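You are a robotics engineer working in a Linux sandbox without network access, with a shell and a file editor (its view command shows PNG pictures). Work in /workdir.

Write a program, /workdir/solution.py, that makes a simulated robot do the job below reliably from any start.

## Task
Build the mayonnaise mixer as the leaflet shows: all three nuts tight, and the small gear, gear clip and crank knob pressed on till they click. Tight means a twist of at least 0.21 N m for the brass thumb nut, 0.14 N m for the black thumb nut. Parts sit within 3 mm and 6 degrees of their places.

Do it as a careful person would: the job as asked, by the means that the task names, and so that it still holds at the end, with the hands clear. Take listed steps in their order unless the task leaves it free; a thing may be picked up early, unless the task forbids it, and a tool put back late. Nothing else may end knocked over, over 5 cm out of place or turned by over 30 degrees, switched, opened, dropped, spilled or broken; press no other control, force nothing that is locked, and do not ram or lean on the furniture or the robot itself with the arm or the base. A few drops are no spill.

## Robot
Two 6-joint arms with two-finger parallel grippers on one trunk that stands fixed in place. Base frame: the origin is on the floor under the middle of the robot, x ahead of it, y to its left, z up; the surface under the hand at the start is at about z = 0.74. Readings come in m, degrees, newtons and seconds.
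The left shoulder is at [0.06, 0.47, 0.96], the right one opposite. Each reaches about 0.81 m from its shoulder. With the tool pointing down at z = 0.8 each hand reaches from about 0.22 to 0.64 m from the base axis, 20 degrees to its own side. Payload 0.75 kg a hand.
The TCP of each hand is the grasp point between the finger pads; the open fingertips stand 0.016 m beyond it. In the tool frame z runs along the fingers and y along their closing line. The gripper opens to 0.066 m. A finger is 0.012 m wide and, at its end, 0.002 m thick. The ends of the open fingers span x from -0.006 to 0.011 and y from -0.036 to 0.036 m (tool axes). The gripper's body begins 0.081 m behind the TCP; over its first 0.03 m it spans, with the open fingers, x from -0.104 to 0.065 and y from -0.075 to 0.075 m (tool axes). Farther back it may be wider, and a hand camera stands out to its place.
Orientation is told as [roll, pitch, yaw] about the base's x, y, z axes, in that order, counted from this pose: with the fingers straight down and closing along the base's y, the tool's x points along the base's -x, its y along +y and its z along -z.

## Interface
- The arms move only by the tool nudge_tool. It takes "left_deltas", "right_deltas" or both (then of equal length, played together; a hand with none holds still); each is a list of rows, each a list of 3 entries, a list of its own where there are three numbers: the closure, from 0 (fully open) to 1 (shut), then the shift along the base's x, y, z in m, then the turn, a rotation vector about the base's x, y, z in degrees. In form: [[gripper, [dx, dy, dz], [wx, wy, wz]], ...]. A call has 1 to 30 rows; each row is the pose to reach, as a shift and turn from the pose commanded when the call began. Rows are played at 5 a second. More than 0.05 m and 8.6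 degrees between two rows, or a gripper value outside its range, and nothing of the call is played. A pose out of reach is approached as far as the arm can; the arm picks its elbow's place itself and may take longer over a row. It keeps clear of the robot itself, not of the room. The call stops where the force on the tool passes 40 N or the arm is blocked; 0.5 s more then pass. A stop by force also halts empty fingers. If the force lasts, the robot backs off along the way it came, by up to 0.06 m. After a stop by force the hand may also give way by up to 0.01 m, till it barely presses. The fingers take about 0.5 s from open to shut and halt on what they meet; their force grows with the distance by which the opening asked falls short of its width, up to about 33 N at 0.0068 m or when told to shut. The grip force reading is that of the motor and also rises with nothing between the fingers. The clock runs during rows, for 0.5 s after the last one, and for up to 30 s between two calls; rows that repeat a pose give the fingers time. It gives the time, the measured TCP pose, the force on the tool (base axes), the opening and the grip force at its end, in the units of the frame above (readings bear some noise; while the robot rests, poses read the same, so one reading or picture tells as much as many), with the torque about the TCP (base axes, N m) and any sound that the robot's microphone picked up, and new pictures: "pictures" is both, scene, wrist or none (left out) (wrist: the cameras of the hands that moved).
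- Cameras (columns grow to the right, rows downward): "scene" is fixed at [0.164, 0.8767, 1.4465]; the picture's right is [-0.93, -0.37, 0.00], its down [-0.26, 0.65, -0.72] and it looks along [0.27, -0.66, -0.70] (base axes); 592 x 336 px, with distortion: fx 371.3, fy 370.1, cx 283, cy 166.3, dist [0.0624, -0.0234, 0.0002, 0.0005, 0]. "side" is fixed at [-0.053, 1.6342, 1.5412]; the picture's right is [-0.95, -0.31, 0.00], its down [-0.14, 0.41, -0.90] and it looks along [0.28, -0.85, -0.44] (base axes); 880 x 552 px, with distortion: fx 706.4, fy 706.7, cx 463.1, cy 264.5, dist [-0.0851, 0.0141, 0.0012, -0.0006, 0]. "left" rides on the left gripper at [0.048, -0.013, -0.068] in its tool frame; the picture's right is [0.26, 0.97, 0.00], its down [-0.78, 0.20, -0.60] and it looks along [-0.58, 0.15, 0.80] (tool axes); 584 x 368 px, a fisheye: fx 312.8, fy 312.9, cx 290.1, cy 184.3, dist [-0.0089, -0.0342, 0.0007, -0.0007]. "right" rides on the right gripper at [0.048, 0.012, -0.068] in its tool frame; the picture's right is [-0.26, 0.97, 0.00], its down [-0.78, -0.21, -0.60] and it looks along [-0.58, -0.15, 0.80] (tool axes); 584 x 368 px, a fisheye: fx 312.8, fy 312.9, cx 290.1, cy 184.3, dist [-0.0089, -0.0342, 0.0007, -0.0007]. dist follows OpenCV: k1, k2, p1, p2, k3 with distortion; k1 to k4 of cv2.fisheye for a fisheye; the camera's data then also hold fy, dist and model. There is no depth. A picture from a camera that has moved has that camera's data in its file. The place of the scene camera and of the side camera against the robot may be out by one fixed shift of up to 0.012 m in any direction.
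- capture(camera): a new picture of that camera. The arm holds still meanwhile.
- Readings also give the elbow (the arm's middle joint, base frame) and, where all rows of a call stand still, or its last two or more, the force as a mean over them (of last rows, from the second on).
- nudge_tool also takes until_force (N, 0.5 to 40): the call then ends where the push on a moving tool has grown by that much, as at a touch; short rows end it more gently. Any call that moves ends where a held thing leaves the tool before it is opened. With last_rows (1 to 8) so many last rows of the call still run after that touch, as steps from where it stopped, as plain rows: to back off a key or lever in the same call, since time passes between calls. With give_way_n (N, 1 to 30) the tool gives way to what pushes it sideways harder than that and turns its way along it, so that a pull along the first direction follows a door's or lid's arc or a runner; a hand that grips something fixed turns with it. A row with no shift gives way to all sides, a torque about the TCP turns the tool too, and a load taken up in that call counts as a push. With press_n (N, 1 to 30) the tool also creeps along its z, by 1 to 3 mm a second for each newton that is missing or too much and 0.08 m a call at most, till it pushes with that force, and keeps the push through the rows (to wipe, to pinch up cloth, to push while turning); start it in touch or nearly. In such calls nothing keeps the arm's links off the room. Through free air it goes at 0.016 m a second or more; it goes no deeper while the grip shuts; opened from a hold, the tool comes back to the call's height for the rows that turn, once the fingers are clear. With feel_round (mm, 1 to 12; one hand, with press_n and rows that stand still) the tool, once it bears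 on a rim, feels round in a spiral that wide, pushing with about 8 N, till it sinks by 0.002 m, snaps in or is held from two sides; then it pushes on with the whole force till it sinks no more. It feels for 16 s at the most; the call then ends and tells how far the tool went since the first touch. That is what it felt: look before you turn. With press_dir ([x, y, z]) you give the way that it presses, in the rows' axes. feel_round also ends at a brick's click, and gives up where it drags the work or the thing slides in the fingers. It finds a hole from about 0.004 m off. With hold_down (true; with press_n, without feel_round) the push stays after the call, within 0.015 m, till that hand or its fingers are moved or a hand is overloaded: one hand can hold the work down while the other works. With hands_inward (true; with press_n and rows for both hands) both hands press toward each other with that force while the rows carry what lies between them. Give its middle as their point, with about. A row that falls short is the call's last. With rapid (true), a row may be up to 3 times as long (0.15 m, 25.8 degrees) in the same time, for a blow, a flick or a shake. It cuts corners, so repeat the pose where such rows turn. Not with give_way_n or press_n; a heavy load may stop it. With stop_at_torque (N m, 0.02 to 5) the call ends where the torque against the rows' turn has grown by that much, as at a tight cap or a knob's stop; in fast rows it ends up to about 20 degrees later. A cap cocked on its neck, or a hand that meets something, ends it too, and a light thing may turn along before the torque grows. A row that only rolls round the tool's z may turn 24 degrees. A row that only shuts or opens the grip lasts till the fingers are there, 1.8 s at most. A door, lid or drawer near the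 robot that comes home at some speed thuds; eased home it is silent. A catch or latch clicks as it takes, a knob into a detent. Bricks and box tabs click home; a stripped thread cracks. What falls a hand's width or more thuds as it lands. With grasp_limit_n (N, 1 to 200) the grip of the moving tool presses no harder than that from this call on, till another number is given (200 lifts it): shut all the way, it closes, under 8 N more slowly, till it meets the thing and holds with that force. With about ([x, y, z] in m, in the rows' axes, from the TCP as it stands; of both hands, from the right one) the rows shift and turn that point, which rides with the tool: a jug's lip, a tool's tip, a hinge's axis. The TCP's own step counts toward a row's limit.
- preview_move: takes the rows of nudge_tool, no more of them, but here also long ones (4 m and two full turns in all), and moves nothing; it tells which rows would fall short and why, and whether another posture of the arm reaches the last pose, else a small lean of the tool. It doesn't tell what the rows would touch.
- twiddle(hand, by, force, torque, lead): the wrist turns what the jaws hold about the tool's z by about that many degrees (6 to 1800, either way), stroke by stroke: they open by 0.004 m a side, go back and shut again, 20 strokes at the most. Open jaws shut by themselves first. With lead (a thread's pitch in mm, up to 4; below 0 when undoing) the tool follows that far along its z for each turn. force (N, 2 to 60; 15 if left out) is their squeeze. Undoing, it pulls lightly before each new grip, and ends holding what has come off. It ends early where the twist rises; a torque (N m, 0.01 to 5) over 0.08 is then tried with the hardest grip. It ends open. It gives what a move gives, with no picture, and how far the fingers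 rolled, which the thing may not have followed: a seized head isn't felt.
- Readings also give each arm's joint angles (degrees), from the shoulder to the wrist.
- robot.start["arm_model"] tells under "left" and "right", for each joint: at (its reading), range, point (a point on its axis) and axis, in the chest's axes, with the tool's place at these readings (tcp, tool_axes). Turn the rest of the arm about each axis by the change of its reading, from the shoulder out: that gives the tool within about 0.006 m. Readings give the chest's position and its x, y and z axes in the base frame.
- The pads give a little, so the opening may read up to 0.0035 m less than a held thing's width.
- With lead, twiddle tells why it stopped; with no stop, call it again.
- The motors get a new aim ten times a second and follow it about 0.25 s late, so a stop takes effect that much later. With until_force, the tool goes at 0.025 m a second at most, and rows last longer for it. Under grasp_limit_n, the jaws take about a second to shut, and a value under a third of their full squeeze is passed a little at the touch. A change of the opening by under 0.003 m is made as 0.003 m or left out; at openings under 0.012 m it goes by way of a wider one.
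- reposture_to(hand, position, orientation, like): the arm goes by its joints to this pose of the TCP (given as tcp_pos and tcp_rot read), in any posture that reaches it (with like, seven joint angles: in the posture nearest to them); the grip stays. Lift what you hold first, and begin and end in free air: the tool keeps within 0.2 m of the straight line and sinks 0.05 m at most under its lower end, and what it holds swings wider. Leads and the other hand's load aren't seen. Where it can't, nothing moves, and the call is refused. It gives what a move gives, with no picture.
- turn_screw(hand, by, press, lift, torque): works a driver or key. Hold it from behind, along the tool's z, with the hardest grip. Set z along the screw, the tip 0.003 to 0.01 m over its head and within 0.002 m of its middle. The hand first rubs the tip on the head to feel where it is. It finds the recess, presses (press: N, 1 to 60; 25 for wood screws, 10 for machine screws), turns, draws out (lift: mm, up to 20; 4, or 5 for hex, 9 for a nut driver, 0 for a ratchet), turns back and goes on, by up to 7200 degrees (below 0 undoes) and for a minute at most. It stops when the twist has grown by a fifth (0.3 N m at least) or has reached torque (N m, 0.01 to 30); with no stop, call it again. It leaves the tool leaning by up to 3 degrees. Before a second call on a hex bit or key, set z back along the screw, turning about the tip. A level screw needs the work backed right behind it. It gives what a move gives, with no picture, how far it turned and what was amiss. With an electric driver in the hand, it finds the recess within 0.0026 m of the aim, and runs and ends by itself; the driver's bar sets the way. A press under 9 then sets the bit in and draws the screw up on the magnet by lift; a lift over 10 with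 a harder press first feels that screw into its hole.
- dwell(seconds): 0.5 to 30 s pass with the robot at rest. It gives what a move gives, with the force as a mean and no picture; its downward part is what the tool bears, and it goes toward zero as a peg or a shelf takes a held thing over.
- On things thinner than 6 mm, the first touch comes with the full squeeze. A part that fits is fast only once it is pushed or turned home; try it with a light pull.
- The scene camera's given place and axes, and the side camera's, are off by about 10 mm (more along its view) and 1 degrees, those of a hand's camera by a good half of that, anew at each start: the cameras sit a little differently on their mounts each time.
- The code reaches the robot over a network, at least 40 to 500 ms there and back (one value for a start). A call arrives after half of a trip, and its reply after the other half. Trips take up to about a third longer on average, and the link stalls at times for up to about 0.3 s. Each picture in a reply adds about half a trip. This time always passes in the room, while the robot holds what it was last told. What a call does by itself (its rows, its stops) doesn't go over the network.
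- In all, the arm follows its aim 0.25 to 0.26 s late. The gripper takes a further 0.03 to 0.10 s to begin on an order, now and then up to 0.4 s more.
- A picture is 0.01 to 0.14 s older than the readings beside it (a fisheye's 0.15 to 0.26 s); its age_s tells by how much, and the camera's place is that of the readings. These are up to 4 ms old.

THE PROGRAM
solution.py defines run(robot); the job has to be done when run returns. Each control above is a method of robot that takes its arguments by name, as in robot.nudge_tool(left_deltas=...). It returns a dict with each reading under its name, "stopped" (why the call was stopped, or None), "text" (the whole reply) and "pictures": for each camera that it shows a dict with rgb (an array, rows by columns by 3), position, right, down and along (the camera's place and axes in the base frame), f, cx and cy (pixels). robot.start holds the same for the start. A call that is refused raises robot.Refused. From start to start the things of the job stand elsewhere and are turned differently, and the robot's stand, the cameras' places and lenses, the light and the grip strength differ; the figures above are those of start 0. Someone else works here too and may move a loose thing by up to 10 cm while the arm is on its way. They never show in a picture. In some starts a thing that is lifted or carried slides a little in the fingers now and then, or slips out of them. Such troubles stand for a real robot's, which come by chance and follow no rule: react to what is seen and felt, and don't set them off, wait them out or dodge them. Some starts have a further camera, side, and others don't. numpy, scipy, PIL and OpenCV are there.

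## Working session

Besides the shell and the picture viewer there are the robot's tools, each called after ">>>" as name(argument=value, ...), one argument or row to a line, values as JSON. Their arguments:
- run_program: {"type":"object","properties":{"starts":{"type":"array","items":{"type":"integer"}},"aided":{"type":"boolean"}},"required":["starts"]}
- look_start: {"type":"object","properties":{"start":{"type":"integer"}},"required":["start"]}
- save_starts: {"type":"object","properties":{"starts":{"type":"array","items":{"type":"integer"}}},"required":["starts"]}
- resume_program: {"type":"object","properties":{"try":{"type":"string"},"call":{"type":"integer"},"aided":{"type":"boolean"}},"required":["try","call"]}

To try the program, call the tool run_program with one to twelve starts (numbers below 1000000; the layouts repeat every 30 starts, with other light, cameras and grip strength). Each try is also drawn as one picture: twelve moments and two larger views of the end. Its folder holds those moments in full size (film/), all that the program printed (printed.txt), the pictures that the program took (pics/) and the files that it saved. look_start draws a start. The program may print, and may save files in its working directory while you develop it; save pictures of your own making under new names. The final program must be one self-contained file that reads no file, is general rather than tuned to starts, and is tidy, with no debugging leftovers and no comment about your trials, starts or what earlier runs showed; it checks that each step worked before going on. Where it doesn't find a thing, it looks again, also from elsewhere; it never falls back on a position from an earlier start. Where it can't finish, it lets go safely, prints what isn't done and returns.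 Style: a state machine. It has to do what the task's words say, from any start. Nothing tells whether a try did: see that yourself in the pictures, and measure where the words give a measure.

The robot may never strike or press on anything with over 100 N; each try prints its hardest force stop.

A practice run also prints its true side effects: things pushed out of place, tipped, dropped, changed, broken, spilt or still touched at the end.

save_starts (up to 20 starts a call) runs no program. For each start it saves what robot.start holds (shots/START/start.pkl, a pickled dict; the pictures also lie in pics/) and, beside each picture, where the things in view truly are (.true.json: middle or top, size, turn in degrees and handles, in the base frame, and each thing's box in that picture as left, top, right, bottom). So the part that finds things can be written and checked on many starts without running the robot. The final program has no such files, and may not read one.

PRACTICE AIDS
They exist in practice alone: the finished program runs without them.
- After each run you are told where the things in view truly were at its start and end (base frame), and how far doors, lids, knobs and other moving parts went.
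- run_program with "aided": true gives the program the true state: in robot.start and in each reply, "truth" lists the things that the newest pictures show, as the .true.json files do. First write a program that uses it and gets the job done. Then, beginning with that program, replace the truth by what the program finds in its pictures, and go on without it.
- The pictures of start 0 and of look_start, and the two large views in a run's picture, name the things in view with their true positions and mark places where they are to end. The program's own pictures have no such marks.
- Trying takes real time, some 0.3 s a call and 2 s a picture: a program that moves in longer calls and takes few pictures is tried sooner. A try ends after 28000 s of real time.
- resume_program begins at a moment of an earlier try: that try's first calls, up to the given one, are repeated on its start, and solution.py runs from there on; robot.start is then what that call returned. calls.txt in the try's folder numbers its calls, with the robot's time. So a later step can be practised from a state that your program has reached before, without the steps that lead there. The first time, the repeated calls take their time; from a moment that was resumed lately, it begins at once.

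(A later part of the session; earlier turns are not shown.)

```bash
cd /workdir; export OMP_NUM_THREADS=1 OPENBLAS_NUM_THREADS=1; cat dev/slips.py; awk -F'[[ ]' '$2>=422 && $2<=482' runs/035_start300/log.txt | sed -E 's/ cpu[0-9]+//; s/ +/ /g' | grep -v "STATE \(recover\|choose\)" | cut -c1-170
```

```text
exec(open('/workdir/dev/lib.py').read())
import re
for f in sorted(glob.glob('runs/0*_start*/log.pkl')):
    run=f.split('/')[1]; st=int(run.split('start')[1])
    if int(run[:3])<int(sys.argv[1]): continue
    log=loadlog(run); O=true_origin(st); lines=open(f'runs/{run}/log.txt').read().split('\n'); calls=log['calls']
    states=[(int(l[1:].split()[0]),l.split('STATE ')[1]) for l in lines if 'STATE ' in l]
    for i,c in enumerate(calls):
        r=c['rep']
        if 'left the' in str(r.get('stopped')):
            hand='left' if 'left_deltas' in c['kw'] else 'right'; st_=[s for n,s in states if n<c['n']][-1]; name=st_.split(' ',1)[1]
            after=[t for d in calls[i+1:i+8] for t in d['rep'].get('truth',[]) if t['name']==TRUE.get(name,name)][-2:]
            print(run,c['n'],st_,'tcp',(np.array(r[hand+'_tcp_pos'])*1000-O).round(),'->',{(tuple((np.array(t['centre'])*1000-O).round().tolist()),t['tilt']) for t in after},r.get('heard',''))
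[422 1196s] DROP black nut [-91. -43. 206.] TRUE [ -86 -114 7] z [ 0 15] tilt 180
[422 1196s] SETBACK dropped on purpose
[423 1198s] STATE search_part black nut
[428 1216s] claim black nut 0.55 [ -86.2 -114.05 9.33] True
[428 1216s] STATE look_at_part black nut
[428 1216s] route 9 -0.9 17.63 45.28 17.63
[429 1222s] route 19 -1.9 16.16 16.16 31.58
[430 1227s] spot black nut 0.49 460 [ 1.53 -0.4 -9. ] 176.92 -6.04
[430 1227s] STATE plan_move black nut
[430 1227s] plan left inf least 7.18 1.48 lean 0 [ 0. 0. 10.5] 40.6
[430 1227s] stopover 18.53 ('right', -148, array([ -54., -364., 13.]), np.float64(90.0))
[430 1227s] STATE take_part black nut
[431 1235s] last look 0.58 196 [ 0.16 -0.52 0.08 -0.32 -4.39 -0.17]
[435 1239s] gripped 25.2 17 [-0.51 -1.03 -0.74 -0.17 0.47 0.16] 31.2
[435 1239s] SETBACK the fingers missed the black nut
[437 1243s] STATE look_at_part black nut
[439 1252s] spot black nut 0.19 341 [-16.1 2.28 14.42] 44.17 2.21
[441 1259s] spot black nut 0.28 403 [-14.58 -9.92 12.09] 82.3 -1.27
[441 1259s] SETBACK the black nut is not where it was
[441 1259s] STATE search_part black nut
[454 1297s] route 8 -0.8 16.42 51.0 16.42
[455 1301s] route 17 -1.7 15.69 15.69 17.03
[469 1343s] claim black nut 0.46 [ 80.7 70.68 130.85] True
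[469 1343s] claim black nut 0.45 [-107.31 -395.12 14.15] False
[469 1343s] STATE look_at_part black nut
[471 1369s] spot black nut 0.35 387 [ 8.98 -12.15 -1.77] 43.08 0.0
[471 1369s] STATE plan_move black nut
[471 1369s] plan left 4.74 least 2.23 1.48 lean -60 [ 0. 0. 10.5] 40.6
[471 1369s] STATE take_part black nut
[472 1374s] last look 0.07 203 [ 1.25 0.81 1.12 -1.21 -0.85 0.45]
[472 1374s] SETBACK the black nut is not before the fingers
[472 1374s] STATE look_at_part black nut
[474 1381s] spot black nut 0.39 363 [11.06 -3.34 2.27] 49.32 0.0
[474 1381s] STATE plan_move black nut
[474 1381s] plan left 4.57 least 2.11 1.48 lean -60 [ 0. 0. 10.5] 40.6
[474 1381s] STATE take_part black nut
[475 1386s] last look 0.08 202 [-0.04 1.43 0.25 -1.42 -0.68 1.57]
[475 1386s] SETBACK the black nut is not before the fingers
[475 1386s] STATE look_at_part black nut
[477 1393s] spot black nut 0.12 386 [1.18 1.3 0.56] 48.18 0.0
[479 1401s] spot black nut 0.45 335 [ 8.45 -3.5 -5.54] 48.58 0.0
[479 1401s] STATE plan_move black nut
[479 1401s] plan left 5.23 least 2.43 1.48 lean -68 [ 0. 0. 10.5] 40.6
[479 1401s] STATE take_part black nut
[480 1406s] last look 0.07 181 [ 0.76 -0.22 0.32 0.59 -0.49 -0.73]
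[480 1406s] SETBACK the black nut is not before the fingers
[480 1406s] STATE look_at_part black nut
[482 1412s] spot black nut 0.31 279 [ 11.28 -13.21 -111.48] 106.72 -0.02
[482 1412s] STATE plan_move black nut
[482 1412s] STATE make_room black nut
[482 1412s] SETBACK there is no way to take the black nut
[482 1412s] STATE look_at_part black nut
[482 1412s] SETBACK the black nut is not where it was
[482 1412s] STATE give_up black nut
[482 1412s] SKIPPED black nut TRUE [-104 -121 7] z [ 0 15] tilt 180
[482 1412s] STATE look_at_part knob
```

```bash
cd /workdir; cat src/35_parts.py; cat src/30_shapes.py
```

```text
# ----------------------------------------------------------------------------
# The parts: how they look, where the fingers may take them, and where they go.
# ----------------------------------------------------------------------------
ENDWISE = 90    # the lean of a grip by a part's two ends, and of no other


@dataclass
class Grip:
    pose: np.ndarray    # of the tool, in the part's frame
    touch: np.ndarray    # the point between the pads, in the part's frame
    lean: float
    width: float
    opening: float
    cost: float


def grips(touch, width, ways=(0,), leans=(0, 60), cost=0.0, depths=(10, 6, 3), slacks=(14, 7), floor=-99.0, ceiling=199.0):
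    """The ways to take a part at one spot: closing across each of these ways, leaning from its axis within that
    range, more or less deep, but with the corners of the fingertips between floor and ceiling."""
    found = []
    for lean in (lean for a in (0, 10, *range(20, 181, 8)) if leans[0] <= a <= leans[1] for lean in {a, -a}):
        sin, cos = abs(np.sin(np.radians(lean))), np.cos(np.radians(lean))
        deepest = ((touch[2] - floor if cos > 0 else ceiling - touch[2]) - 7.5 * sin) / abs(cos)
        for depth in sorted({min(depth, deepest) for depth in depths if deepest > 1}):
            found += [Grip(pose(touch) @ spin(2, way) @ spin(1, 180 + lean) @ shift(x=-1.5, z=depth - FINGERTIP), np.array(touch, float),
                           lean, width, min(width + slack, FULL_OPENING), cost + min((lean / 55) ** 2, 6.5) + 3 / (depth + 1) + 4 / slack)
                      for way in ways for slack in slacks]
    return found


def endwise(length, depth):
    """The ways to take a lying part by its two ends, which serve only to get it to a freer spot."""
    middle = np.array([0, 0, length / 2])
    return [Grip(pose(middle) @ spin(1, -90) @ spin(2, 90) @ grip.pose, middle, ENDWISE, length, grip.opening, grip.cost)
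            for grip in grips((0, 0, 0), length, (0, 180), (0, 0), 8.0, (depth,), (12, 6))]


class Part:
    """A kind of part. Its frame has z along its axis, from its lower end. Its tint is the logarithm of red and of
    blue over green, and its period is the turn that leaves it the same. It is looked for at its tilts, after a fall
    at its tumbles too, and it may be put down at its rests."""

    def __init__(self, name, shape, grips, tint=None, period=0.0, tilts=(0,), tumbles=(), rests=(0,)):
        self.name, self.shape, self.grips, self.tint, self.period = name, shape, grips, tint, period
        self.tilts, self.tumbles, self.rests = tilts, tumbles, rests
        low, high = shape.skin.min(0), shape.skin.max(0)
        self.size = norm(high - low)
        points = np.column_stack(grid(*np.linspace(low, high, 24).T))
        core = points[shape.distance(points, opaque=True) < -1.2]
        self.middle, self.core = core.mean(0), core[::1 + len(core) // 150]
        self.spins = spin(2, np.arange(0, 360, period or 15))


def base():
    by_post = [grip for at in POSTS[:2] for z in (40, 60, 80)
               for grip in grips((*at, z), 17.4, range(0, 360, 20), (44, 92), z / 30, (9,), (20,))]
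    return Part('base', BASE, by_post, period=360)


def jar():
    s = Shape(3).circle(55.2, 74.5).circle(51.2, 74.5).circle(51.2, 3.2).circle(55.2, 0, weight=0.5).line((0, 0, 0), (0, 0, 74), 55.2)
    s.tube(55.2, 0, 75, bore=51.2, opaque=False).tube(55.2, 0, 3.2, opaque=False)
    s.spacing = 1
    s.rod(9.05, 3.2, 25.3).circle(9.05, 25.3).circle(6.1, 25.3).circle(9.05, 3.2, weight=0.5)
    return Part('jar', s, grips((53.2, 0, 62), 4, (90, 270), (0, 52), depths=(12,), slacks=(20,)))


def beater():
    s = Shape(1).rod(3.75, 76.9, 109.5).circle(2.75, 111).rod(3.75, 0, 57.6, weight=0.4).tube(2.75, 109, 111)
    s.rod(6.8, 57.6, 76.9).circle(6.8, 76.9).circle(6.8, 57.6, weight=0.5).tube(33.5, 5, 49, opaque=False)
    s.spacing = 2.5
    for T in spin(2, np.arange(6) * 60):
        for a, b in (((6, 0, 59.9), (33.2, 0, 49.7)), ((35.2, 0, 44.7), (35.2, 0, 8.4)), ((32.2, 0, 5.4), (22, 0, 5.4))):
            s.line(*apply(T, [a, b]), 0.9, weight=0.5)
    return Part('beater', s, grips((0, 0, 70), 13.6, (0, 15, 30, 45), (0, 92), depths=(7,), slacks=(16,)), period=60, tumbles=(9, 90, 102, 114))


def collar():
    s = Shape(2.5).circle(58.2, 13.4).circle(44.1, 13.4).circle(58.2, 6.9).circle(44.1, 0, weight=0.6).circle(49, 0, weight=0.5)
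    s.tube(58.2, 6.9, 13.4, bore=44.1).tube(49, 0, 8, bore=44.1)
    return Part('collar', s, grips((51.1, 0, 10), 14.1, (90, 270), (0, 52), depths=(8, 4)), (0.48, -0.53), tilts=(0, 11))


def deck():
    corners = [(-45.1, -100.2), (12.1, -100.2), (12.1, -22.1), (114.2, -22.1), (114.2, 22.1), (12.1, 22.1), (12.1, 100.2), (-45.1, 100.2)]
    s = Shape(2.5).outline(corners, 9.8).outline(corners, 0, weight=0.4).box(-45.1, 12.1, -100.2, 100.2, 0, 9.8).box(7, 114.2, -22.1, 22.1, 0, 9.8)
    s.spacing = 1.2
    for side in (1, -1):
        s.circle(8, 9.8, (-15, side * 85)).circle(15, 9.8, (-28, side * 24)).circle(8.65, 9.8, (-28, side * 24))
    s.circle(8, 9.8)
    for x, top in ((33.1, 28), (93.8, 42)):
        s.rod(3.85, 9.8, top - 1, (x, 0)).circle(3.15, top, (x, 0), weight=0.5)
    across_bar = [grip for y in (38, -38) for grip in grips((-16.5, y, 5), 57.2, (90, 270), (0, 52), 0.5, (9,), (14,))]
    return Part('deck', s, grips((26, 0, 5), 44.2, (0, 180), (0, 52), depths=(9,)) + across_bar, (0.04, -0.11), period=360)


def nut(name, r, tint, tilts):
    s = Shape(1).circle(r, 15).circle(r, 5.5).rod(r, 5.5, 15).circle(4.35, 15, weight=3)
    s.rod(8.5, 0, 5.5, weight=0.5).circle(8.5, 0, weight=0.5).circle(4.35, 0, weight=1.5)
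    by_head = grips((0, 0, 10.5), 2 * r, leans=(0, 140), depths=(7, 3.5), floor=2)
    from_below = grips((0, 0, 6.5), 2 * r, leans=(108, 180), cost=1.0, depths=(5.5,), ceiling=13.7)
    by_boss = grips((0, 0, 1.5), 17, leans=(100, 180), cost=3.0, depths=(3,), slacks=(9,), ceiling=7)
    return Part(name, s, by_head + from_below + by_boss + endwise(15, 4), tint,
                tilts=tilts, tumbles=(23, 40, 90, 150, 180), rests=(0, 90, 104, 180))


def small_gear():
    s = Shape(1).teeth(10, 9.6, 15, 10, 2.2, 0.6).rod(8.4, 10, 20.2).circle(8.4, 20.2)
    by_hub = grips((0, 0, 17.5), 16.8, (0, 18), (0, 44), depths=(6,), slacks=(16, 8), floor=11.3)
    by_teeth = grips((0, 0, 7.5), 28.8, leans=(0, 36), cost=0.5, depths=(6,), floor=1.3)
    from_aside = grips((0, 0, 5), 28.8, leans=(44, 180), cost=3.0, depths=(7, 3)) + grips((0, 0, 19), 16.8, leans=(52, 100), cost=4.0, depths=(4,))
    return Part('small gear', s, by_hub + by_teeth + from_aside + endwise(20.2, 4), GREY, 36, (0, 20, 39), (90, 123, 180), (0, 90, 123))


def middle_gear():
    s = Shape(1.3).teeth(16, 17, 22.3, 9.7, 2.1, 0.56).circle(4.35, 9.7, weight=2)
    from_above = grips((0, 0, 7.5), 44, (0, 11.25), depths=(6,), floor=1.3)
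    from_aside = grips((0, 0, 9.5), 44, leans=(52, 84), cost=3.0, depths=(6,), floor=1.3)
    return Part('middle gear', s, from_above + from_aside, (-0.45, 0.48), 22.5, (0, 10, 21, 33))


def clip():
    s = Shape(0.8).rod(8.5, 0, 11.8).circle(8.5, 0).circle(8.5, 11.8).circle(6.5, 13.9).tube(6.5, 11, 13.9).circle(4, 0, weight=0.5)
    from_above = grips((0, 0, 8.5), 17, depths=(7,), floor=1.5)
    from_aside = grips((0, 0, 7), 17, leans=(0, 140), cost=1.0, depths=(5,)) + grips((0, 0, 7), 17, leans=(44, 140), cost=2.0, depths=(2,))
    from_below = grips((0, 0, 3), 17, leans=(116, 180), cost=1.0, depths=(6, 3), ceiling=12.6)
    return Part('clip', s, from_above + from_aside + from_below + endwise(13.9, 4), GREY, tumbles=(90, 180), rests=(0, 90, 108, 180))


def large_gear():
    s = Shape(2).teeth(32, 37.5, 42.4, 10, 2.1, 0.6)
    s.spacing = 1
    s.rod(11.8, 10, 22).circle(11.8, 22).circle(11.8, 10, weight=0.5).circle(4.4, 22).add(PIN)
    return Part('large gear', s, grips((0, 0, 19), 23.6, range(0, 360, 15), depths=(7,), slacks=(12,), floor=11.3), (1.2, -0.13), 360, (0, 12))


def knob():
    s = Shape(1).rod(8.5, 0, 30).line((0, 0, 30), (0, 0, 36), 8.5, end_radius=11.5).rod(11.5, 36, 49.5).tube(8.5, 29, 37)
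    s.circle(8.5, 0).circle(5.5, 0).circle(11.5, 36, weight=0.5).circle(9.8, 49.5, radius=1.7).tube(9.8, 49, 50).tube(9.8, 49, 51.2, opaque=False)
    by_head = grips((0, 0, 42), 23, leans=(0, 140))
    by_stem = grips((0, 0, 21), 17, leans=(0, 132), cost=0.3, depths=(6, 3))
    by_foot = grips((0, 0, 4), 17, leans=(100, 180), cost=4.0, depths=(4,))
    return Part('knob', s, by_head + by_stem + by_foot + endwise(50.5, 6), (0.25, -0.39), tilts=(0, 85), tumbles=(70, 100, 180), rests=(0, 85))


def dripper(name, tint):
    s = Shape(1.3).rod(14.9, 11.1, 53.6).circle(14.9, 53.6).circle(11.5, 53.6).circle(14.9, 11.1).rod(4.9, 0, 11.1).circle(4.9, 0)
    by_cup = grips((0, 0, 42), 29.8, leans=(0, 140), depths=(11, 7, 3.5)) + grips((0, 0, 26), 29.8, leans=(0, 124), cost=0.3, depths=(9,))
    by_ends = [grip for z in (14, 51) for grip in grips((0, 0, z), 29.8, leans=(52, 140), cost=4.0, depths=(4,), slacks=(7,))]
    by_nozzle = grips((0, 0, 1.5), 9.8, leans=(84, 148), cost=6.0, depths=(5,), slacks=(8,), ceiling=10.5)
    return Part(name, s, by_cup + by_ends + by_nozzle, tint, tilts=(0, 90), tumbles=(70, 110, 180), rests=(0, 90))


def needle():
    s = Shape(1).rod(2.2, 1, 46.5, weight=0.35).rod(7.8, 46.5, 58.1).circle(7.8, 46.5).circle(7.8, 58.1, weight=0.7)
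    s.circle(5.9, 60.1, weight=0.7).tube(5.9, 57, 60.1).circle(1.5, 0, weight=3).circle(2.2, 0.8, weight=3).tube(1.5, 0, 1)
    by_shaft = [grip for z in (15, 26, 37) for grip in grips((0, 0, z), 4.4, leans=(0, 140), cost=5.0, depths=(0.09 * z + 1,), slacks=(10,))]
    by_head = grips((0, 0, 53), 15.6, leans=(0, 140), depths=(6, 4, 2))
    for grip in by_head:
        grip.cost += 1.5 * (grip.lean < -55)    # the camera wouldn't see the tip
    return Part('needle', s, by_head + by_shaft, GREY, tilts=(0, 70, 83, 96, 109, 180), rests=(83, 120))


def leaflet():
    """The leaflet on its easel, with the lines that are printed on it."""
    def at(y, up):
        return up * 0.5, y, up * 0.866
    s = Shape(5).hull([at(y, up) for y in (211, -211) for up in (0, 305)] + [(170, 211, 0), (170, -211, 0)])
    for y, low, high, weight in ((211, 3, 305, 0.5), (-211, 3, 305, 0.5), (120, 12, 276, 0.5), (39, 12, 276, 0.5), (-108, 17, 78, 4), (-177, 17, 78, 4)):
        s.line(at(y, low), at(y, high), weight=weight)
    for up, left, right, weight in ((3, 211, -211, 1), (100, 201, -201, 0.5), (17, -108, -177, 4), (78, -108, -177, 4)):
        s.line(at(left, up), at(right, up), weight=weight)
    board = Part('leaflet', s, [], period=360)
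    board.middle, board.size = np.array(at(-142, 48)), 180
    return board


CRANK_PIN, GREY = (29.1, 0), (0.01, 0.0)
PIN = Shape(0.7).rod(3.95, 10, 21.3, CRANK_PIN).circle(3.95, 21.3, CRANK_PIN).circle(3.95, 10, CRANK_PIN).circle(2.9, 22.5, CRANK_PIN)
PARTS = {part.name: part for part in (
    base(), jar(), beater(), collar(), deck(), nut('brass nut', 14.7, (0.28, -1.08), (0, 23, 40, 57, 73, 90)),
    small_gear(), middle_gear(), clip(), large_gear(), nut('black nut', 13.3, GREY, (0,)), knob(),
    dripper('oil dripper', (0.25, -1.5)), dripper('lemon dripper', (-0.55, -0.91)), needle())}
LEAFLET = leaflet()


# ----------------------------------------------------------------------------
# The shapes of the gripper, the mixer's base and what stands round it.
# ----------------------------------------------------------------------------
FINGERTIP, FULL_OPENING = 16.0, 66.0
POSTS = ((-15, 85), (-15, -85), (93.8, 0))
TABLE_TOP, BLOCK_TOP, BASE_TOP, POST_TOP, DECK_TOP, STUD_TOP = -12.0, 12.0, 18.0, 108.0, 118.0, 129.1


def finger_shape(opening):
    """Both fingers in the tool frame, as they look."""
    s = Shape()
    for side in (1, -1):
        def at(x, y, z):
            return np.array([x, side * (y + opening / 2), z])
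        near, far, near_out, far_out = at(8.9, -0.2, 14.4), at(-1, -0.2, 14.4), at(8.9, 1.4, 14.4), at(-1, 1.4, 14.4)
        knee, knee_out, back = at(16.4, 3.9, -24), at(16.4, 18.9, -24), at(-20.3, 5.1, -40)
        s.line(near, far, weight=2).line(near_out, knee_out).line(far, back).line(near, knee, weight=0.5)
        s.hull([near, far, near_out, far_out, knee, knee_out, back, at(-31, 8, -70), at(-31, 32, -70),
                at(19, 8, -70), at(19, 32, -70)])
        s.hull([at(x, y, z) for x, z in ((16, -24), (23, -31), (26.5, -40), (25, -52), (10, -60), (5, -30))
                for y in (4.5, 25)])
    return s


def gripper_points(opening):
    """Points on the outside of the gripper in the tool frame, each with the room that it needs round it."""
    points = []
    for z in (16, 12, 7, 1, -7, -15, -24, -33, -43, -55, -68):
        x0, x1, y0, y1, room = (np.interp(-z, (-16, 0, 24, 40, 70), ends) for ends in (
            (-6, -7, -15, -21, -31), (9, 12, 16.5, 26.5, 26.5), (0, 0, 4, 5, 8), (2, 8, 19, 27, 40), (0, 0, 1, 2, 4)))
        points += [(x, side * (y + opening / 2), z, room) for x in (x0, (x0 + x1) / 2, x1) for y in (y0, y1) for side in (1, -1)]
    for x0, x1, y, front, back in ((-28, 28, 75, -83, -112), (-104, -42, 24, -83, -130), (34, 64, 33, -62, -98)):
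        for z, spacing, room in ((front, 14, 9), (back, 26, 8)):
            points += zip(*grid(*(np.linspace(a, b, 1 + round((b - a) / spacing)) for a, b in ((x0, x1), (-y, y))), [z], [room]))
    points += zip(*grid((-35, 35), (-35, 35), (-145, -180, -215), [8]))
    return np.array(points)


def base_shape():
    s = Shape(4.0).outline([(-74, -104.2), (114.2, -104.2), (114.2, 104.2), (-74, 104.2)], 16.6)
    s.box(-74, 114.2, -104.2, 104.2, 0, 16.6).tube(60.3, 16, 22.5, bore=56.9)
    s.spacing = 2.5
    s.circle(56.9, 22.5, weight=0.5).circle(60.3, 22.5, weight=0.5).circle(56.9, 17, weight=0.5).circle(60.3, 17, weight=0.5)
    s.spacing = 1.5
    for at in POSTS:
        s.rod(8.7, BASE_TOP, POST_TOP, at, weight=0.5).circle(8.7, POST_TOP, at)
    for at in POSTS[:2]:
        s.rod(3.75, POST_TOP, STUD_TOP - 1, at).circle(3.05, STUD_TOP, at, weight=0.5)
    return s


def tray_shape():
    s = Shape(8.0).box(-169.3, 129.3, -399.3, 399.3, TABLE_TOP, -0.7)
    for z in (-0.7, TABLE_TOP):
        s.outline([(-169.3, -399.3), (129.3, -399.3), (129.3, 399.3), (-169.3, 399.3)], z)
    return s


def stand_shapes():
    """The holders on the tray."""
    stands = [(x, y, r, h) for x, r, h in ((-54.7, 10.8, 11.7), (-121.7, 8.1, 23.7)) for y in (275, 340)]
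    stands += [(-79.8, 180, 9.9, 21.7), (-125, 65, 3.9, 15)]
    blocks = ((-40, 18, -200, -190), (-40, 18, -310, -300), (99, 109, -275, -225))
    return [Shape().tube(r, 0, h, (x, y)) for x, y, r, h in stands] + [Shape().box(*sides, 0, BLOCK_TOP) for sides in blocks]


def upright(*shapes):
    """The shapes as (shape, pose) pairs."""
    return [(shape, np.eye(4)) for shape in shapes]


OPEN_GRIPPER = gripper_points(FULL_OPENING)
BASE, TRAY, STANDS = base_shape(), tray_shape(), stand_shapes()
FIXTURE = tray_shape().add(BASE)
SURFACES = Shape().box(-900, 600, -1200, 1200, -200, TABLE_TOP), Shape().box(-170, 130, -400, 400, -200, 0)
ROBOT_PLATE = Shape().box(-300, 172, -610, 610, 600, 845)    # in the robot's frame
# The room that the hands keep out of till they have seen what is in it.
ROOM_FOR_PARTS = Shape().box(-230, 200, -700, 750, 0, 110)
ROOM_FOR_LEAFLET = Shape().hull([(x, y, z) for x, z in ((190, -12), (270, 270), (400, 270), (400, -12)) for y in (-330, 330)])
```

```bash
cd /workdir; cat src/65_finding.py
```

```text
# ----------------------------------------------------------------------------
# Finding the parts: their colours tell where to try, and their edges how they lie.
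# ----------------------------------------------------------------------------
CLOTH_TINT, TRAY_TINT = (0.42, -0.68), (0.22, -0.13)
DARK_PARTS = ('needle', 'clip', 'black nut')


def off_tray(at):
    return np.maximum(np.abs(at[..., 0] + 20) - 150, np.abs(at[..., 1]) - 400)


def base_among(others):
    return [pair for pair in others if pair[0] is BASE]


def on_base(at, others):
    """Which points are over the base, which is one of the (shape, pose) pairs."""
    return distances(at.reshape(-1, 3) * (1, 1, 0) + Z, base_among(others), 1.0).reshape(at.shape[:-1]) < 0


def ground_at(at, others=(), margin=0.0):
    """The height of the surface under a point."""
    return np.select([off_tray(at) > -margin, ~on_base(at, others), at[..., 2] < POST_TOP], [TABLE_TOP, 0.0, BASE_TOP], DECK_TOP)


def grounds(part, at, others):
    """The heights of the surfaces that the part may rest on about there. The deck has blocks under it."""
    return set(ground_at(at + 20 * np.array([X, Y, -X, -Y]), others)) | ({BLOCK_TOP} if part.name == 'deck' else set())


def above_ground(part, T, others):
    """How far the part is above what is under it. On the mixer it may rest at any height."""
    skin = apply(T, part.shape.skin)
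    if on_base(skin, others).any() and skin[:, 2].min() > BASE_TOP - 3:
        return 0.0
    height = (skin[:, 2] - ground_at(skin, margin=3.0)).min()
    return min(height, height - BLOCK_TOP * (part.name == 'deck'), key=abs)


def rested(part, T, others):
    """The pose set right where it is all but upright, or all but on its ground."""
    if angle(T[:3, 2], Z) < 4:
        T = swing(T[:3, 2], Z, apply(T, part.middle)) @ T
    height = above_ground(part, T, others)
    return shift(z=-height) @ T if -5 < height < 2 else T


def tint_of(colours, cast):
    logs = np.log(colours + 6.0)
    return logs[..., ::2] - logs[..., 1:2] - cast


def likeness(tints, tint):
    """From 0 to 1. A colour may be paler or deeper than told, but its hue has to fit. Grey may be bluish."""
    off, depth = tints - tint, norm(tint)
    if tint == GREY:
        off = off - 0.7 * np.minimum(off @ unit(TRAY_TINT), 0)[..., None] * unit(TRAY_TINT)
    along = off @ unit(tint)
    return np.exp(-0.5 * ((along / (0.055 + 0.3 * depth)) ** 2 + ((off ** 2).sum(-1) - along ** 2) / (0.055 + 0.07 * depth) ** 2))


def in_sight(view, points, others=()):
    ok = view.inside(view.project(points))
    ok[ok] = ~hidden_in(view, points[ok], others)
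    return ok


def stands_out(colours, white):
    """From 0 to 1: how much darker the colours are than the white round them."""
    return 1 - np.exp(-(np.maximum(np.log((white[..., 1] + 6) / (colours[..., 1] + 6)), 0) / 0.55) ** 2)


def colour_cast(views):
    """The tint that the white table has in these pictures."""
    spots = np.column_stack(grid(np.arange(-200, 160, 10), np.arange(-560, 560, 10), [TABLE_TOP]))
    spots = spots[off_tray(spots) > 15]
    colours = np.concatenate([view.sample(view.project(spots)[None])[0][in_sight(view, spots)] for view in views])
    return np.median(tint_of(colours, 0), 0)


class Chart:
    """What several pictures show at each spot at some height over the surfaces that are under a level."""
    STEP = 2.5

    def __init__(self, views, low, high, others, level=0.0, height=9.0):
        self.views, self.raised = views, height > 20
        self.spots = np.stack(np.meshgrid(*(np.arange(a, b, self.STEP) for a, b in zip(low, high)), [level], indexing='ij'), -1)[:, :, 0]
        self.spots[..., 2] = ground_at(self.spots, others) + height
        self.layers = []
        for view in views:
            way = view.pose[:3, 3] - self.spots
            weight = (250 * way[..., 2] / (way ** 2).sum(-1)) ** 4
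            seen = np.linalg.norm(way[..., :2], axis=-1) < 1.1 * way[..., 2]
            seen[seen] = in_sight(view, self.spots[seen], base_among(others))
            small = view.reduced(0.5)
            around = cv2.morphologyEx(small.smooth, cv2.MORPH_CLOSE, cv2.getStructuringElement(cv2.MORPH_ELLIPSE, (17, 17)))
            here, around = (small.sample(small.project(self.spots), image)[seen] for image in (small.smooth, around))
            on_tray = off_tray(self.spots - way * self.spots[..., 2:] / way[..., 2:])[seen] < -3
            self.layers.append((seen, weight[seen], tint_of(here, view.cast), np.maximum(stands_out(here, around), on_tray)))

    def share(self, tint):
        """For each spot, the share of the pictures that have that tint there. The bare table doesn't count as grey."""
        total, weights = np.zeros(self.spots.shape[:2]), np.full(self.spots.shape[:2], 0.03)
        for seen, weight, tints, not_table in self.layers:
            total[seen] += weight * likeness(tints, tint) * (not_table if tint == GREY else 1)
            weights[seen] += weight
        return total / weights

    def free(self, others, margin=4):
        """The spots that none of the (shape, pose) pairs covers."""
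        spots = self.spots.reshape(-1, 3)
        return np.all([distances(spots + up * Z, others, margin + 1) > margin for up in (-5, 7)], 0).reshape(self.spots.shape[:2])

    def blobs(self, part, count, others):
        """The spots that look most like the part's top. Shadows are grey too, so a grey spot has to stand out
        on all sides."""
        inner, outer = (np.linalg.norm((points - part.middle)[:, :2], axis=1) for points in (part.core, part.shape.skin))
        inner, outer = inner.min() - 3, outer.max()
        steps = np.arange(-int(outer / self.STEP) - 5, int(outer / self.STEP) + 6) * self.STEP
        offsets = np.stack(np.meshgrid(steps, steps), -1)
        out = np.abs(np.linalg.norm(offsets, axis=-1) - (inner + outer) / 2) - (outer - inner) / 2
        sectors = [(out > 4) & (out < 12) & (np.abs(wrap(heading(offsets) - way)) < 25) for way in range(0, 360, 30)]
        share = self.share(part.tint) * self.free(others)
        on, *beside = (cv2.filter2D(share, -1, area / area.sum()) for area in [out < 0] + sectors)
        heat = on - 0.8 * (np.max(beside, 0) if part.tint == GREY else np.mean(beside, 0))
        peaks = (heat == cv2.dilate(heat, np.ones((len(steps) * 2 // 3,) * 2))) & (heat > max(0.01, 0.15 * heat.max()))
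        return self.spots[peaks][np.argsort(-heat[peaks])[:count]]

    def outlines(self, part, count, others):
        """The spots where the outline of a part without a colour of its own matches best."""
        spots = self.spots[12::24, 12::24][self.free(others)[12::24, 12::24]]
        matches = [max(search_near(self.views, part, at, 32, others, (0,)), key=lambda match: match[0]) for at in spots]
        return [apply(T, part.middle) for _, T in sorted(matches, key=lambda match: -match[0])[:count]]

    def cloth(self, others):
        """The heap of cloth as a list of (shape, pose) pairs, empty if there is none."""
        cloth = (self.share(CLOTH_TINT) > 0.3) & self.free(others, 12)
        count, labels, stats, _ = cv2.connectedComponentsWithStats(cv2.morphologyEx(cloth.astype(np.uint8), cv2.MORPH_CLOSE, np.ones((5, 5))))
        if count < 2 or stats[1:, 4].max() * self.STEP ** 2 < 5000:
            return []
        spots = self.spots[labels == 1 + stats[1:, 4].argmax()]
        rim = spots[(spots @ spin(2, np.arange(0, 360, 20))[:, :3, 0].T).argmax(0)] - spots.mean(0)
        return upright(Shape().hull(spots.mean(0) + np.vstack([0.95 * rim - 9 * Z, 0.85 * rim + 15 * Z, 0.5 * rim + 55 * Z])))


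def attitudes(part, tilts, period):
    """The turns that the part may rest in, so close together that its outline moves by a few millimetres. On its
    side it lies on two teeth or wires."""
    phases = np.arange(0, period, min(period / 3, 5)) if period else np.zeros(1)
    return [spin(2, way) @ spin(1, tilt) @ spin(2, roll) for tilt in tilts
            for way in np.linspace(0, 360, max(1, int(np.sin(np.radians(tilt)) * part.size * 0.6)), endpoint=False)
            for roll in ([period / 2] if 45 < tilt < 135 else phases - way)]


def best_views(views, at, size, others, count=2):
    """The pictures that show most of what is round a spot, and from nearest."""
    points = at + size * np.column_stack(grid(*[(-0.5, 0, 0.5)] * 2, (0, 0.3)))
    worth = [in_sight(view, points, others).mean() ** 2 / norm(view.pose[:3, 3] - at) ** 2 for view in views]
    return [views[k] for k in np.argsort(worth)[::-1][:count]]


def rough_poses(views, part, at, radius, turns, others):
    """For each turn of a part that rests near a spot: how well its outline matches at best, and its pose then."""
    grain = 3.0 if part.size > 200 else 0.85
    coarse = [view.reduced(min(1.0, norm(view.pose[:3, 3] - at) / view.focal[0] / grain)) for view in views]
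    levels, others = grounds(part, at, others), in_the_way(views, part.shape, pose(at), others)
    steps = np.linspace(-radius, radius, 2 * int(radius / grain / 1.2) + 1)
    spots = np.column_stack([*grid(at[0] + steps, at[1] + steps), np.zeros(len(steps) ** 2)])
    level = np.mean([apply(R, part.shape.edges[:, :3])[:, 2].mean() - apply(R, part.shape.skin)[:, 2].min() for R in turns[::5]])
    matches = []
    for ground in levels:
        spots[:, 2] = ground + level
        slides = [view.project(spots) - view.project(spots[len(spots) // 2]) for view in coarse]
        reaches = [int(np.abs(slide).max()) + 1 for slide in slides]
        cells = [tuple(np.round(slide + reach).astype(int).T[::-1]) for slide, reach in zip(slides, reaches)]
        for R in turns:
            lying = R @ pose(-part.middle)
            lying = shift(z=-level - apply(lying, part.shape.skin)[:, 2].min()) @ lying
            total, weight = np.zeros(len(spots)), 0.1
            for view, reach, cell in zip(coarse, reaches, cells):
                match, share = match_map(view, part.shape, pose(spots[len(spots) // 2]) @ lying, reach, others)
                total, weight = total + share * match[cell], weight + share
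            matches.append((total.max() / weight, pose(spots[total.argmax()]) @ lying))
    return matches


def refit(views, part, guess, others, off=2.0, tilt=3.0, reach=6.0):
    doubt = [off, off, off, tilt, tilt, tilt if part.period else 0.1]
    return fit_shape(views, part.shape, guess, doubt, reach, others, pivot=part.middle)


def colour_fits(views, part, T, others):
    """How much of the part at that pose has the part's colour. On the white table a dark part has to stand out."""
    points, middle, fits = apply(T, part.core), apply(T, part.middle), []
    for view in views:
        colours, around = (view.sample(view.project(p)[None])[0] for p in (points, middle + 22 * spin(2, np.arange(0, 360, 20))[:, :3, 0]))
        like = likeness(tint_of(colours, view.cast), part.tint)
        if part.name in DARK_PARTS and off_tray(middle) > 5:
            like *= stands_out(colours, np.percentile(around, 70, axis=0))
        fits += list(like[in_sight(view, points, others)])
    return float(np.mean(fits)) if fits else 0.0


def turned_to_pin(views, gear, T, others):
    """The large gear's fit, turned by whole teeth so that its pin is where the pictures show it: it has edges,
    and its top is not red."""
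    around = in_the_way(views, gear.shape, T, others) + [(Shape().tube(11.8, 10, 22).tube(4, 22, 32), T)]

    def evidence(T):
        top, total = apply(T, np.column_stack(grid(CRANK_PIN[0] + np.array([-1.5, 0, 1.5]), (-1.5, 0, 1.5), [22]))), 0.0
        for view in views:
            fit = fit_shape([view], PIN, T, [0.4] * 3 + [0.1] * 3, 2, around)
            red = np.clip(tint_of(view.sample(view.project(top)[None])[0], view.cast)[:, 0] - 0.2, 0, 0.5) * in_sight(view, top, around)
            total += (fit.score - 0.25) * fit.count / 90 - red.mean()
        return total
    poses = T @ spin(2, np.arange(0, 360, 11.25))
    return refit(views, gear, poses[np.argmax([evidence(pose) + 0.25 * (k == 0) for k, pose in enumerate(poses)])], others)


def grounded(views, part, fit, others):
    """A fit that has strayed from its ground counts less. It is also tried held to the ground, as pictures from
    straight above hardly tell the height."""
    fits, height = [fit], above_ground(part, fit.pose, others)
    if abs(height) > 3:
        T = shift(z=-height) @ fit.pose
        fits.append(fit_shape(views, part.shape, T, [3, 3, 0.1, 3, 3, 3], 6, others, pivot=part.middle, axes=T[:3, :3].T))
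    for fit in fits:
        fit.score *= np.exp(-(max(abs(above_ground(part, fit.pose, others)) - 3, 0) / 10) ** 2)
    return max(fits, key=lambda fit: fit.score)


def best_fit(views, part, matches, others, count=5):
    """Fits the best of the rough poses. Its score is then that of edges and colour together."""
    fits = []
    for _, T in sorted(matches, key=lambda match: -match[0])[:count]:
        near = best_views(views, apply(T, part.middle), 0.6 * part.size, others)
        fit = refit(near, part, T, others, 3.0, 7.0, 14.0 if part.size > 200 else 8.0)
        if part.name == 'large gear':
            fit = turned_to_pin(near, part, fit.pose, others)
        fit = grounded(near, part, fit, others)
        if part.tint:
            fit.score *= min(1.0, colour_fits(near, part, fit.pose, others) / 0.4)
        fits.append(fit)
    return max(fits, key=lambda fit: fit.score)


def search_near(views, part, at, radius, others, tilts):
    turns = attitudes(part, tilts, 11.25 if part.name == 'large gear' else part.period)
    return rough_poses(best_views(views, at, 0.6 * part.size, others), part, at, radius, turns, others)


def search_chart(chart, part, count, others, tilts):
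    """The part's likely fits in the chart, best first. The search ends once so many of them are beyond doubt."""
    fits = []
    if chart.raised:
        if part.name != 'needle':
            return fits
        tilts = (0,)
    things = [pair for pair in others if pair[0] not in STANDS]
    spots = list(chart.blobs(part, 8, things) if part.tint else chart.outlines(part, 5, things))
    if part.name == 'beater' and max(tilts) > 45:
        spots += list(chart.blobs(PARTS['clip'], 8, things))    # its hub looks much like the clip
    for at in spots:
        matches = search_near(chart.views, part, at, min(8 + 0.2 * part.size, 45), others, tilts)
        if part.size > 140:
            matches = search_near(chart.views, part, apply(max(matches, key=lambda match: match[0])[1], part.middle), 10, others, tilts)
        fits = apart(fits + [best_fit(chart.views, part, matches, others)], part)
        if part.tint != GREY and sum(fit.score > 0.45 for fit in fits) >= count:
            break
    return fits


def apart(fits, part):
    """The fits from best to worst, without those that overlap a better one."""
    kept = []
    for fit in sorted(fits, key=lambda fit: -fit.score):
        if not overlaps(part, fit.pose, [(part.shape, other.pose) for other in kept]):
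            kept.append(fit)
    return kept


def overlaps(part, T, others):
    return (distances(apply(T, part.core), others, 1.0) < -0.5).mean() > 0.15


def find_leaflet(views):
    """The leaflet's pose, or None if it isn't behind the tray."""
    spots = np.column_stack(grid((195, 245, 295), np.arange(-300, 40, 50), [30]))
    matches = [match for at in spots for match in rough_poses(best_views(views, at, 100, ()), LEAFLET, at, 28, spin(2, np.arange(-20, 21, 4)), ())]
    fit = best_fit(views, LEAFLET, matches, ())
    note('leaflet', fit.score, fit.pose[:3, 3], heading(fit.pose[:3, 0]))
    return fit.pose if fit.score > 0.3 else None
```

```bash
cd /workdir; export OMP_NUM_THREADS=1 OPENBLAS_NUM_THREADS=1; python3 dev/slips.py 21 | sed -E 's/ +/ /g' | cut -c1-170; ls runs | grep -E "^0(2[1-9]|3[015])_" | wc -l
```

```text
021_start55 841 turn_nut black nut tcp [ 92. -2. 167.] -> {((96.0, 0.0, 148.0), 0)} 
021_start55 965 turn_nut black nut tcp [ 94. -5. 170.] -> {((96.0, 0.0, 148.0), 0)} 
021_start56 302 turn_nut brass nut tcp [ -2. -104. 135.] -> {((-15.0, 86.0, 125.0), 0), ((-15.0, -84.0, 125.0), 0)} 
021_start56 328 turn_nut brass nut tcp [-24. -64. 135.] -> {((-15.0, 85.0, 125.0), 0), ((-15.0, -85.0, 125.0), 0)} 
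021_start57 90 carry_part collar tcp [-45. -6. 165.] -> {((162.0, 256.0, 2.0), 9)} 
024_start54 440 carry_part middle gear tcp [ 73. -50. 199.] -> {((76.0, -68.0, 23.0), 0)} thud
024_start58 94 take_part collar tcp [139. 352. 51.] -> {((94.0, 339.0, 7.0), 0)} 
024_start59 51 take_part jar tcp [ 40. 156. 92.] -> {((54.0, 194.0, 37.0), 0)} 
024_start62 134 take_part brass nut tcp [-158. -96. 61.] -> {((-166.0, -384.0, 7.0), 0), ((-170.0, -94.0, 7.0), 0)} 
024_start62 166 carry_part brass nut tcp [ -27. -270. 144.] -> {((-78.0, -306.0, 14.0), 149), ((-170.0, -94.0, 7.0), 0)} 
024_start67 273 turn_nut brass nut tcp [-19. 82. 150.] -> {((-13.0, 84.0, 125.0), 0), ((-147.0, -412.0, -2.0), 24)} 
026_start68 117 carry_part beater tcp [-144. 140. 198.] -> {((-132.0, 167.0, 61.0), 7)} 
026_start68 134 carry_part beater tcp [-141. 139. 200.] -> {((-135.0, 168.0, 62.0), 10)} 
026_start68 150 carry_part beater tcp [-143. 141. 201.] -> {((-142.0, 173.0, 62.0), 12)} 
026_start68 363 carry_part brass nut tcp [-68. -72. 210.] -> {((-66.0, -154.0, 7.0), 180), ((-173.0, -365.0, 7.0), 0)} thud
030_start106 402 carry_part large gear tcp [ -67. -159. 236.] -> {((-70.0, -151.0, 11.0), 0)} thud
030_start111 96 put_down collar tcp [-33. 248. 51.] -> {((20.0, 235.0, 7.0), 0)} 
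030_start111 111 take_part collar tcp [-30. 243. 51.] -> {((17.0, 233.0, 7.0), 0)} 
030_start111 127 take_part collar tcp [ 42. 186. 51.] -> {((16.0, 231.0, 7.0), 0)} 
030_start111 231 carry_part brass nut tcp [-67. -33. 237.] -> set() thud, thud, thud, thud
030_start127 867 carry_part needle tcp [-54. 275. 160.] -> {((-40.0, 60.0, 147.0), 4), ((-47.0, 343.0, 6.0), 83)} 
035_start302 174 carry_part brass nut tcp [ 12. -240. 59.] -> {((9.0, -235.0, 7.0), 0), ((-16.0, 85.0, 133.0), 0)} 
035_start322 81 carry_part beater tcp [-79. 184. 269.] -> {((-33.0, 188.0, 55.0), 15)} 
78
```

```bash
cd /workdir; cat > dev/lg.sh <<'E'
#!/bin/bash
# lg.sh run lo hi
awk -F'[[ ]' -v a=$2 -v b=$3 '$2>=a && $2<=b' /workdir/runs/$1/log.txt | sed -E 's/ cpu[0-9]+//; s/ [0-9]+s\]/]/; s/ +/ /g; s/np.float64//; s/array//' | grep -v "STATE \|\] route" | cut -c1-${4:-150}
E
chmod +x dev/lg.sh; for a in "301 359 430" "303 347 390" "318 628 715"; do set -- $a; echo == $1; dev/lg.sh 035_start$1 $2 $3; done
```

```text
== 301
[359] DROP black nut [-92. 30. 207.] TRUE [-90 83 7] z [ 0 15] tilt 180
[359] SETBACK dropped on purpose
[364] claim black nut 0.58 [-90.69 83.47 6.12] True
[364] claim black nut 0.49 [-41.98 4.28 128.2 ] False
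[367] spot black nut 0.57 461 [ 1.21 0.67 -2.54] 176.93 -2.79
[367] spot knob 0.58 305 [ 1.1 -1.56 3.85] 2.82 3.47
[367] plan left inf least 6.95 1.78 lean 0 [ 0. 0. 10.5] 40.6
[367] stopover 17.07 ('right', -156, ([-138., -388., 17.]), (104.0))
[368] last look 0.67 185 [-0.28 0.07 -2.93 0.69 1.48 0.02]
[371] gripped 25.3 26.6 [ 1.55 -1.16 -0.97 0.29 -0.04 -0.05] 32.7
[372] in hand 0.53 152 25.3 [ 1.28 -0.2 -2.62 1.15 -1.63 0.88]
[374] in hand 0.62 151 25.3 [ 0.38 0.12 -0.77 -0.15 -0.35 -0.15]
[376] put down [ 0.32 -0.56 -0.17 0.69 0.73 -0.09]
[381] spot black nut 0.23 405 [ -2.53 -14.88 -2.78] 98.96 -1.05
[383] spot black nut 0.04 465 [-17.53 -13.41 -9.46] 175.12 -1.14
[383] SETBACK the black nut is not where it was
[387] claim black nut 0.67 [-107.68 -403.99 6.28] True
[389] spot black nut 0.38 398 [-10.51 -11.1 -3.54] 100.95 0.61
[389] plan right 6.61 least 2.84 1.78 lean -68 [ 0. 0. 10.5] 40.6
[390] last look 0.42 183 [ 0.45 -0.58 1.56 0.87 -1.31 4.03]
[393] gripped 14.4 26.6 [ 0.17 0.29 1.31 -0.18 -0.1 -0.19] 34.1
[393] SETBACK the fingers missed the black nut
[397] spot black nut 0.21 377 [5.68 5.27 2.27] 40.57 0.08
[399] spot black nut 0.36 383 [ 2.55 0.37 -1.38] 53.05 -0.17
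[399] plan right 3.42 least 1.38 1.78 lean -44 [ 0. 0. 10.5] 40.6
[400] last look 0.1 202 [ 1.31 -0.23 0.71 -2.56 0.07 -0.12]
[400] SETBACK the black nut is not before the fingers
[402] spot black nut 0.21 401 [-11.62 -7.52 1.31] 94.24 0.57
[404] spot black nut 0.37 389 [-0.94 11.05 11.55] 100.54 5.82
[404] plan right 4.17 least 1.94 1.78 lean 44 [ 0. 0. 10.5] 40.6
[405] last look 0.08 169 [-0.46 2.31 1.67 2.44 0.18 -0.47]
[405] SETBACK the black nut is not before the fingers
[407] spot black nut 0.38 365 [ 5.19 0.13 -4.93] 95.7 0.01
[407] plan right 4.43 least 1.94 1.78 lean -60 [ 0. 0. 10.5] 40.6
[409] last look 0.69 183 [ 0.05 -2.87 3.86 6.92 -0.17 0.97]
[414] gripped 0.0 26.6 [ 0.49 0.35 0.75 0.23 -0.19 -0.01] 17.4
[414] SETBACK the fingers missed the black nut
[416] SETBACK the black nut is not where it was
== 303
[347] DROP black nut [-112. 24. 141.] TRUE [-105 72 7] z [ 0 15] tilt 180
[347] SETBACK dropped on purpose
[352] claim black nut 0.55 [-104.71 72.26 5.83] True
[354] spot black nut 0.49 464 [-0.18 -0.25 -2.27] 176.98 -2.8
[354] spot knob 0.65 311 [-2.92 0.43 -1.3 ] 83.92 0.3
[354] plan left inf least 5.42 1.51 lean 0 [ 0. 0. 10.5] 40.6
[354] stopover 13.88 ('right', 132, ([-143., -371., 13.]), (90.0))
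[355] last look 0.66 165 [ 3.1 0.69 -1.07 0.45 0.95 0.02]
[360] gripped 25.8 26.6 [-0.25 1.05 0.62 -0.16 0.08 0.26] 27.6
[361] in hand 0.52 169 25.8 [ 0.64 -0.21 -0.48 -0.13 3.96 0.2 ]
[363] in hand 0.59 173 25.8 [ 4.34 -0.02 1.67 0.03 14.73 -0.12]
[364] in hand 0.32 170 25.8 [-1.26 0.1 -1.54 -0.12 -1.07 0.98]
[366] put down [-0.57 -0.67 -0.39 0.55 -0.09 0.01]
[371] spot black nut 0.29 373 [ -6.97 -10.25 0.02] 53.31 -0.07
[373] spot black nut 0.52 372 [ -6.69 -16.31 0.2 ] 83.2 -0.64
[373] plan right 3.1 least 1.59 1.51 lean -36 [ 0. 0. 10.5] 40.6
[374] last look 0.16 189 [-2.22 0.32 1.9 -2.83 0.17 1.47]
[374] SETBACK the black nut is not before the fingers
[376] spot black nut 0.23 344 [-14.14 9.2 0.28] 97.61 0.01
[378] spot black nut 0.2 380 [ 3.87 11.09 0.03] 44.13 1.08
[378] SETBACK the black nut is not where it was
[382] claim black nut 0.75 [-144.55 -345.69 9.33] True
[384] spot black nut 0.65 333 [ 0.27 0.12 -1.88] 0.78 -2.0
[384] plan right 3.45 least 1.2 1.51 lean 36 [ 0. 0. 10.5] 40.6
[385] last look 0.64 163 [ 0.7 -0.36 -2.01 0.51 2.66 -0. ]
[389] gripped 25.3 26.6 [ 0.17 1.39 -0.57 0.18 -0.15 0. ] 28.0
[390] in hand 0.47 97 25.3 [ 0.32 0.14 -1.26 0.39 -0.23 0.64]
== 318
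[628] DROP black nut [-106. -29. 212.] TRUE [-111 -60 7] z [ 0 15] tilt 180
[628] SETBACK dropped on purpose
[634] claim black nut 0.72 [-47.45 69.72 142.13] True
[634] claim black nut 0.5 [-88.08 -70.91 6.25] False
[634] claim black nut 0.5 [-88.06 -70.91 6.22] False
[634] claim black nut 0.44 [-200.19 -88.92 2.41] False
[637] spot black nut 0.27 363 [ 3.28 7.81 -8.71] 95.8 0.0
[639] spot black nut 0.12 423 [-1.54 5.86 -4.29] 93.43 0.0
[639] SETBACK the black nut is not where it was
[667] claim black nut 0.67 [-89.26 -70.82 5.8 ] True
[667] claim black nut 0.46 [101.95 -36.07 31.93] False
[669] spot black nut 0.53 446 [ 1.25 -0.94 -0.14] 177.83 -0.52
[669] plan left inf least 6.07 1.71 lean 0 [ 0. 0. 10.5] 40.6
[669] stopover 14.97 ('right', 132, ([-114., -292., 13.]), (90.0))
[670] last look 0.65 216 [-0.19 0.08 -1.28 0.73 0.51 0.01]
[673] gripped 25.8 26.6 [-0.55 0.19 0.73 -0.07 0.08 0.2 ] 28.3
[674] in hand 0.55 175 25.8 [ 4.74 -0.45 4.96 -0.06 20.29 0.23]
[676] in hand 0.34 168 25.8 [-3.24 -0.14 -2.11 -0.08 -2.14 0.94]
[677] in hand 0.39 167 25.8 [ 0.22 -0.01 -0.54 0.04 -0.2 -0.19]
[679] put down [-0.8 -1.58 -0.54 0.21 0.19 -0.08]
[684] spot black nut 0.03 402 [ 14.5 -14.22 -1.7 ] 94.16 -2.57
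[686] spot black nut 0.02 376 [ 13.74 -13.62 0.4 ] 51.05 0.45
[686] SETBACK the black nut is not where it was
[690] claim black nut 0.7 [-203.64 -164.33 2.08] True
[690] claim black nut 0.65 [-106.96 -317.5 10.54] False
[690] claim black nut 0.54 [-206.67 -267.29 2.15] False
[692] spot black nut 0.4 402 [ 1.61 -0.09 0.19] 102.61 0.05
[692] plan right 5.2 least 2.07 1.71 lean -68 [ 0. 0. 10.5] 40.6
[693] last look 0.69 183 [-0.65 -2.87 -1.34 -0.07 -1.07 -0.24]
[696] gripped 0.0 26.6 [ 0.55 0.13 0.47 0.2 0.16 -0.35] 18.2
[696] SETBACK the fingers missed the black nut
[700] spot black nut 0.01 355 [ 14.16 -13.91 -1.63] 55.53 -0.54
[702] spot black nut 0.08 406 [ 1.41 -0.58 -3.88] 118.15 -4.07
[702] SETBACK the black nut is not where it was
```

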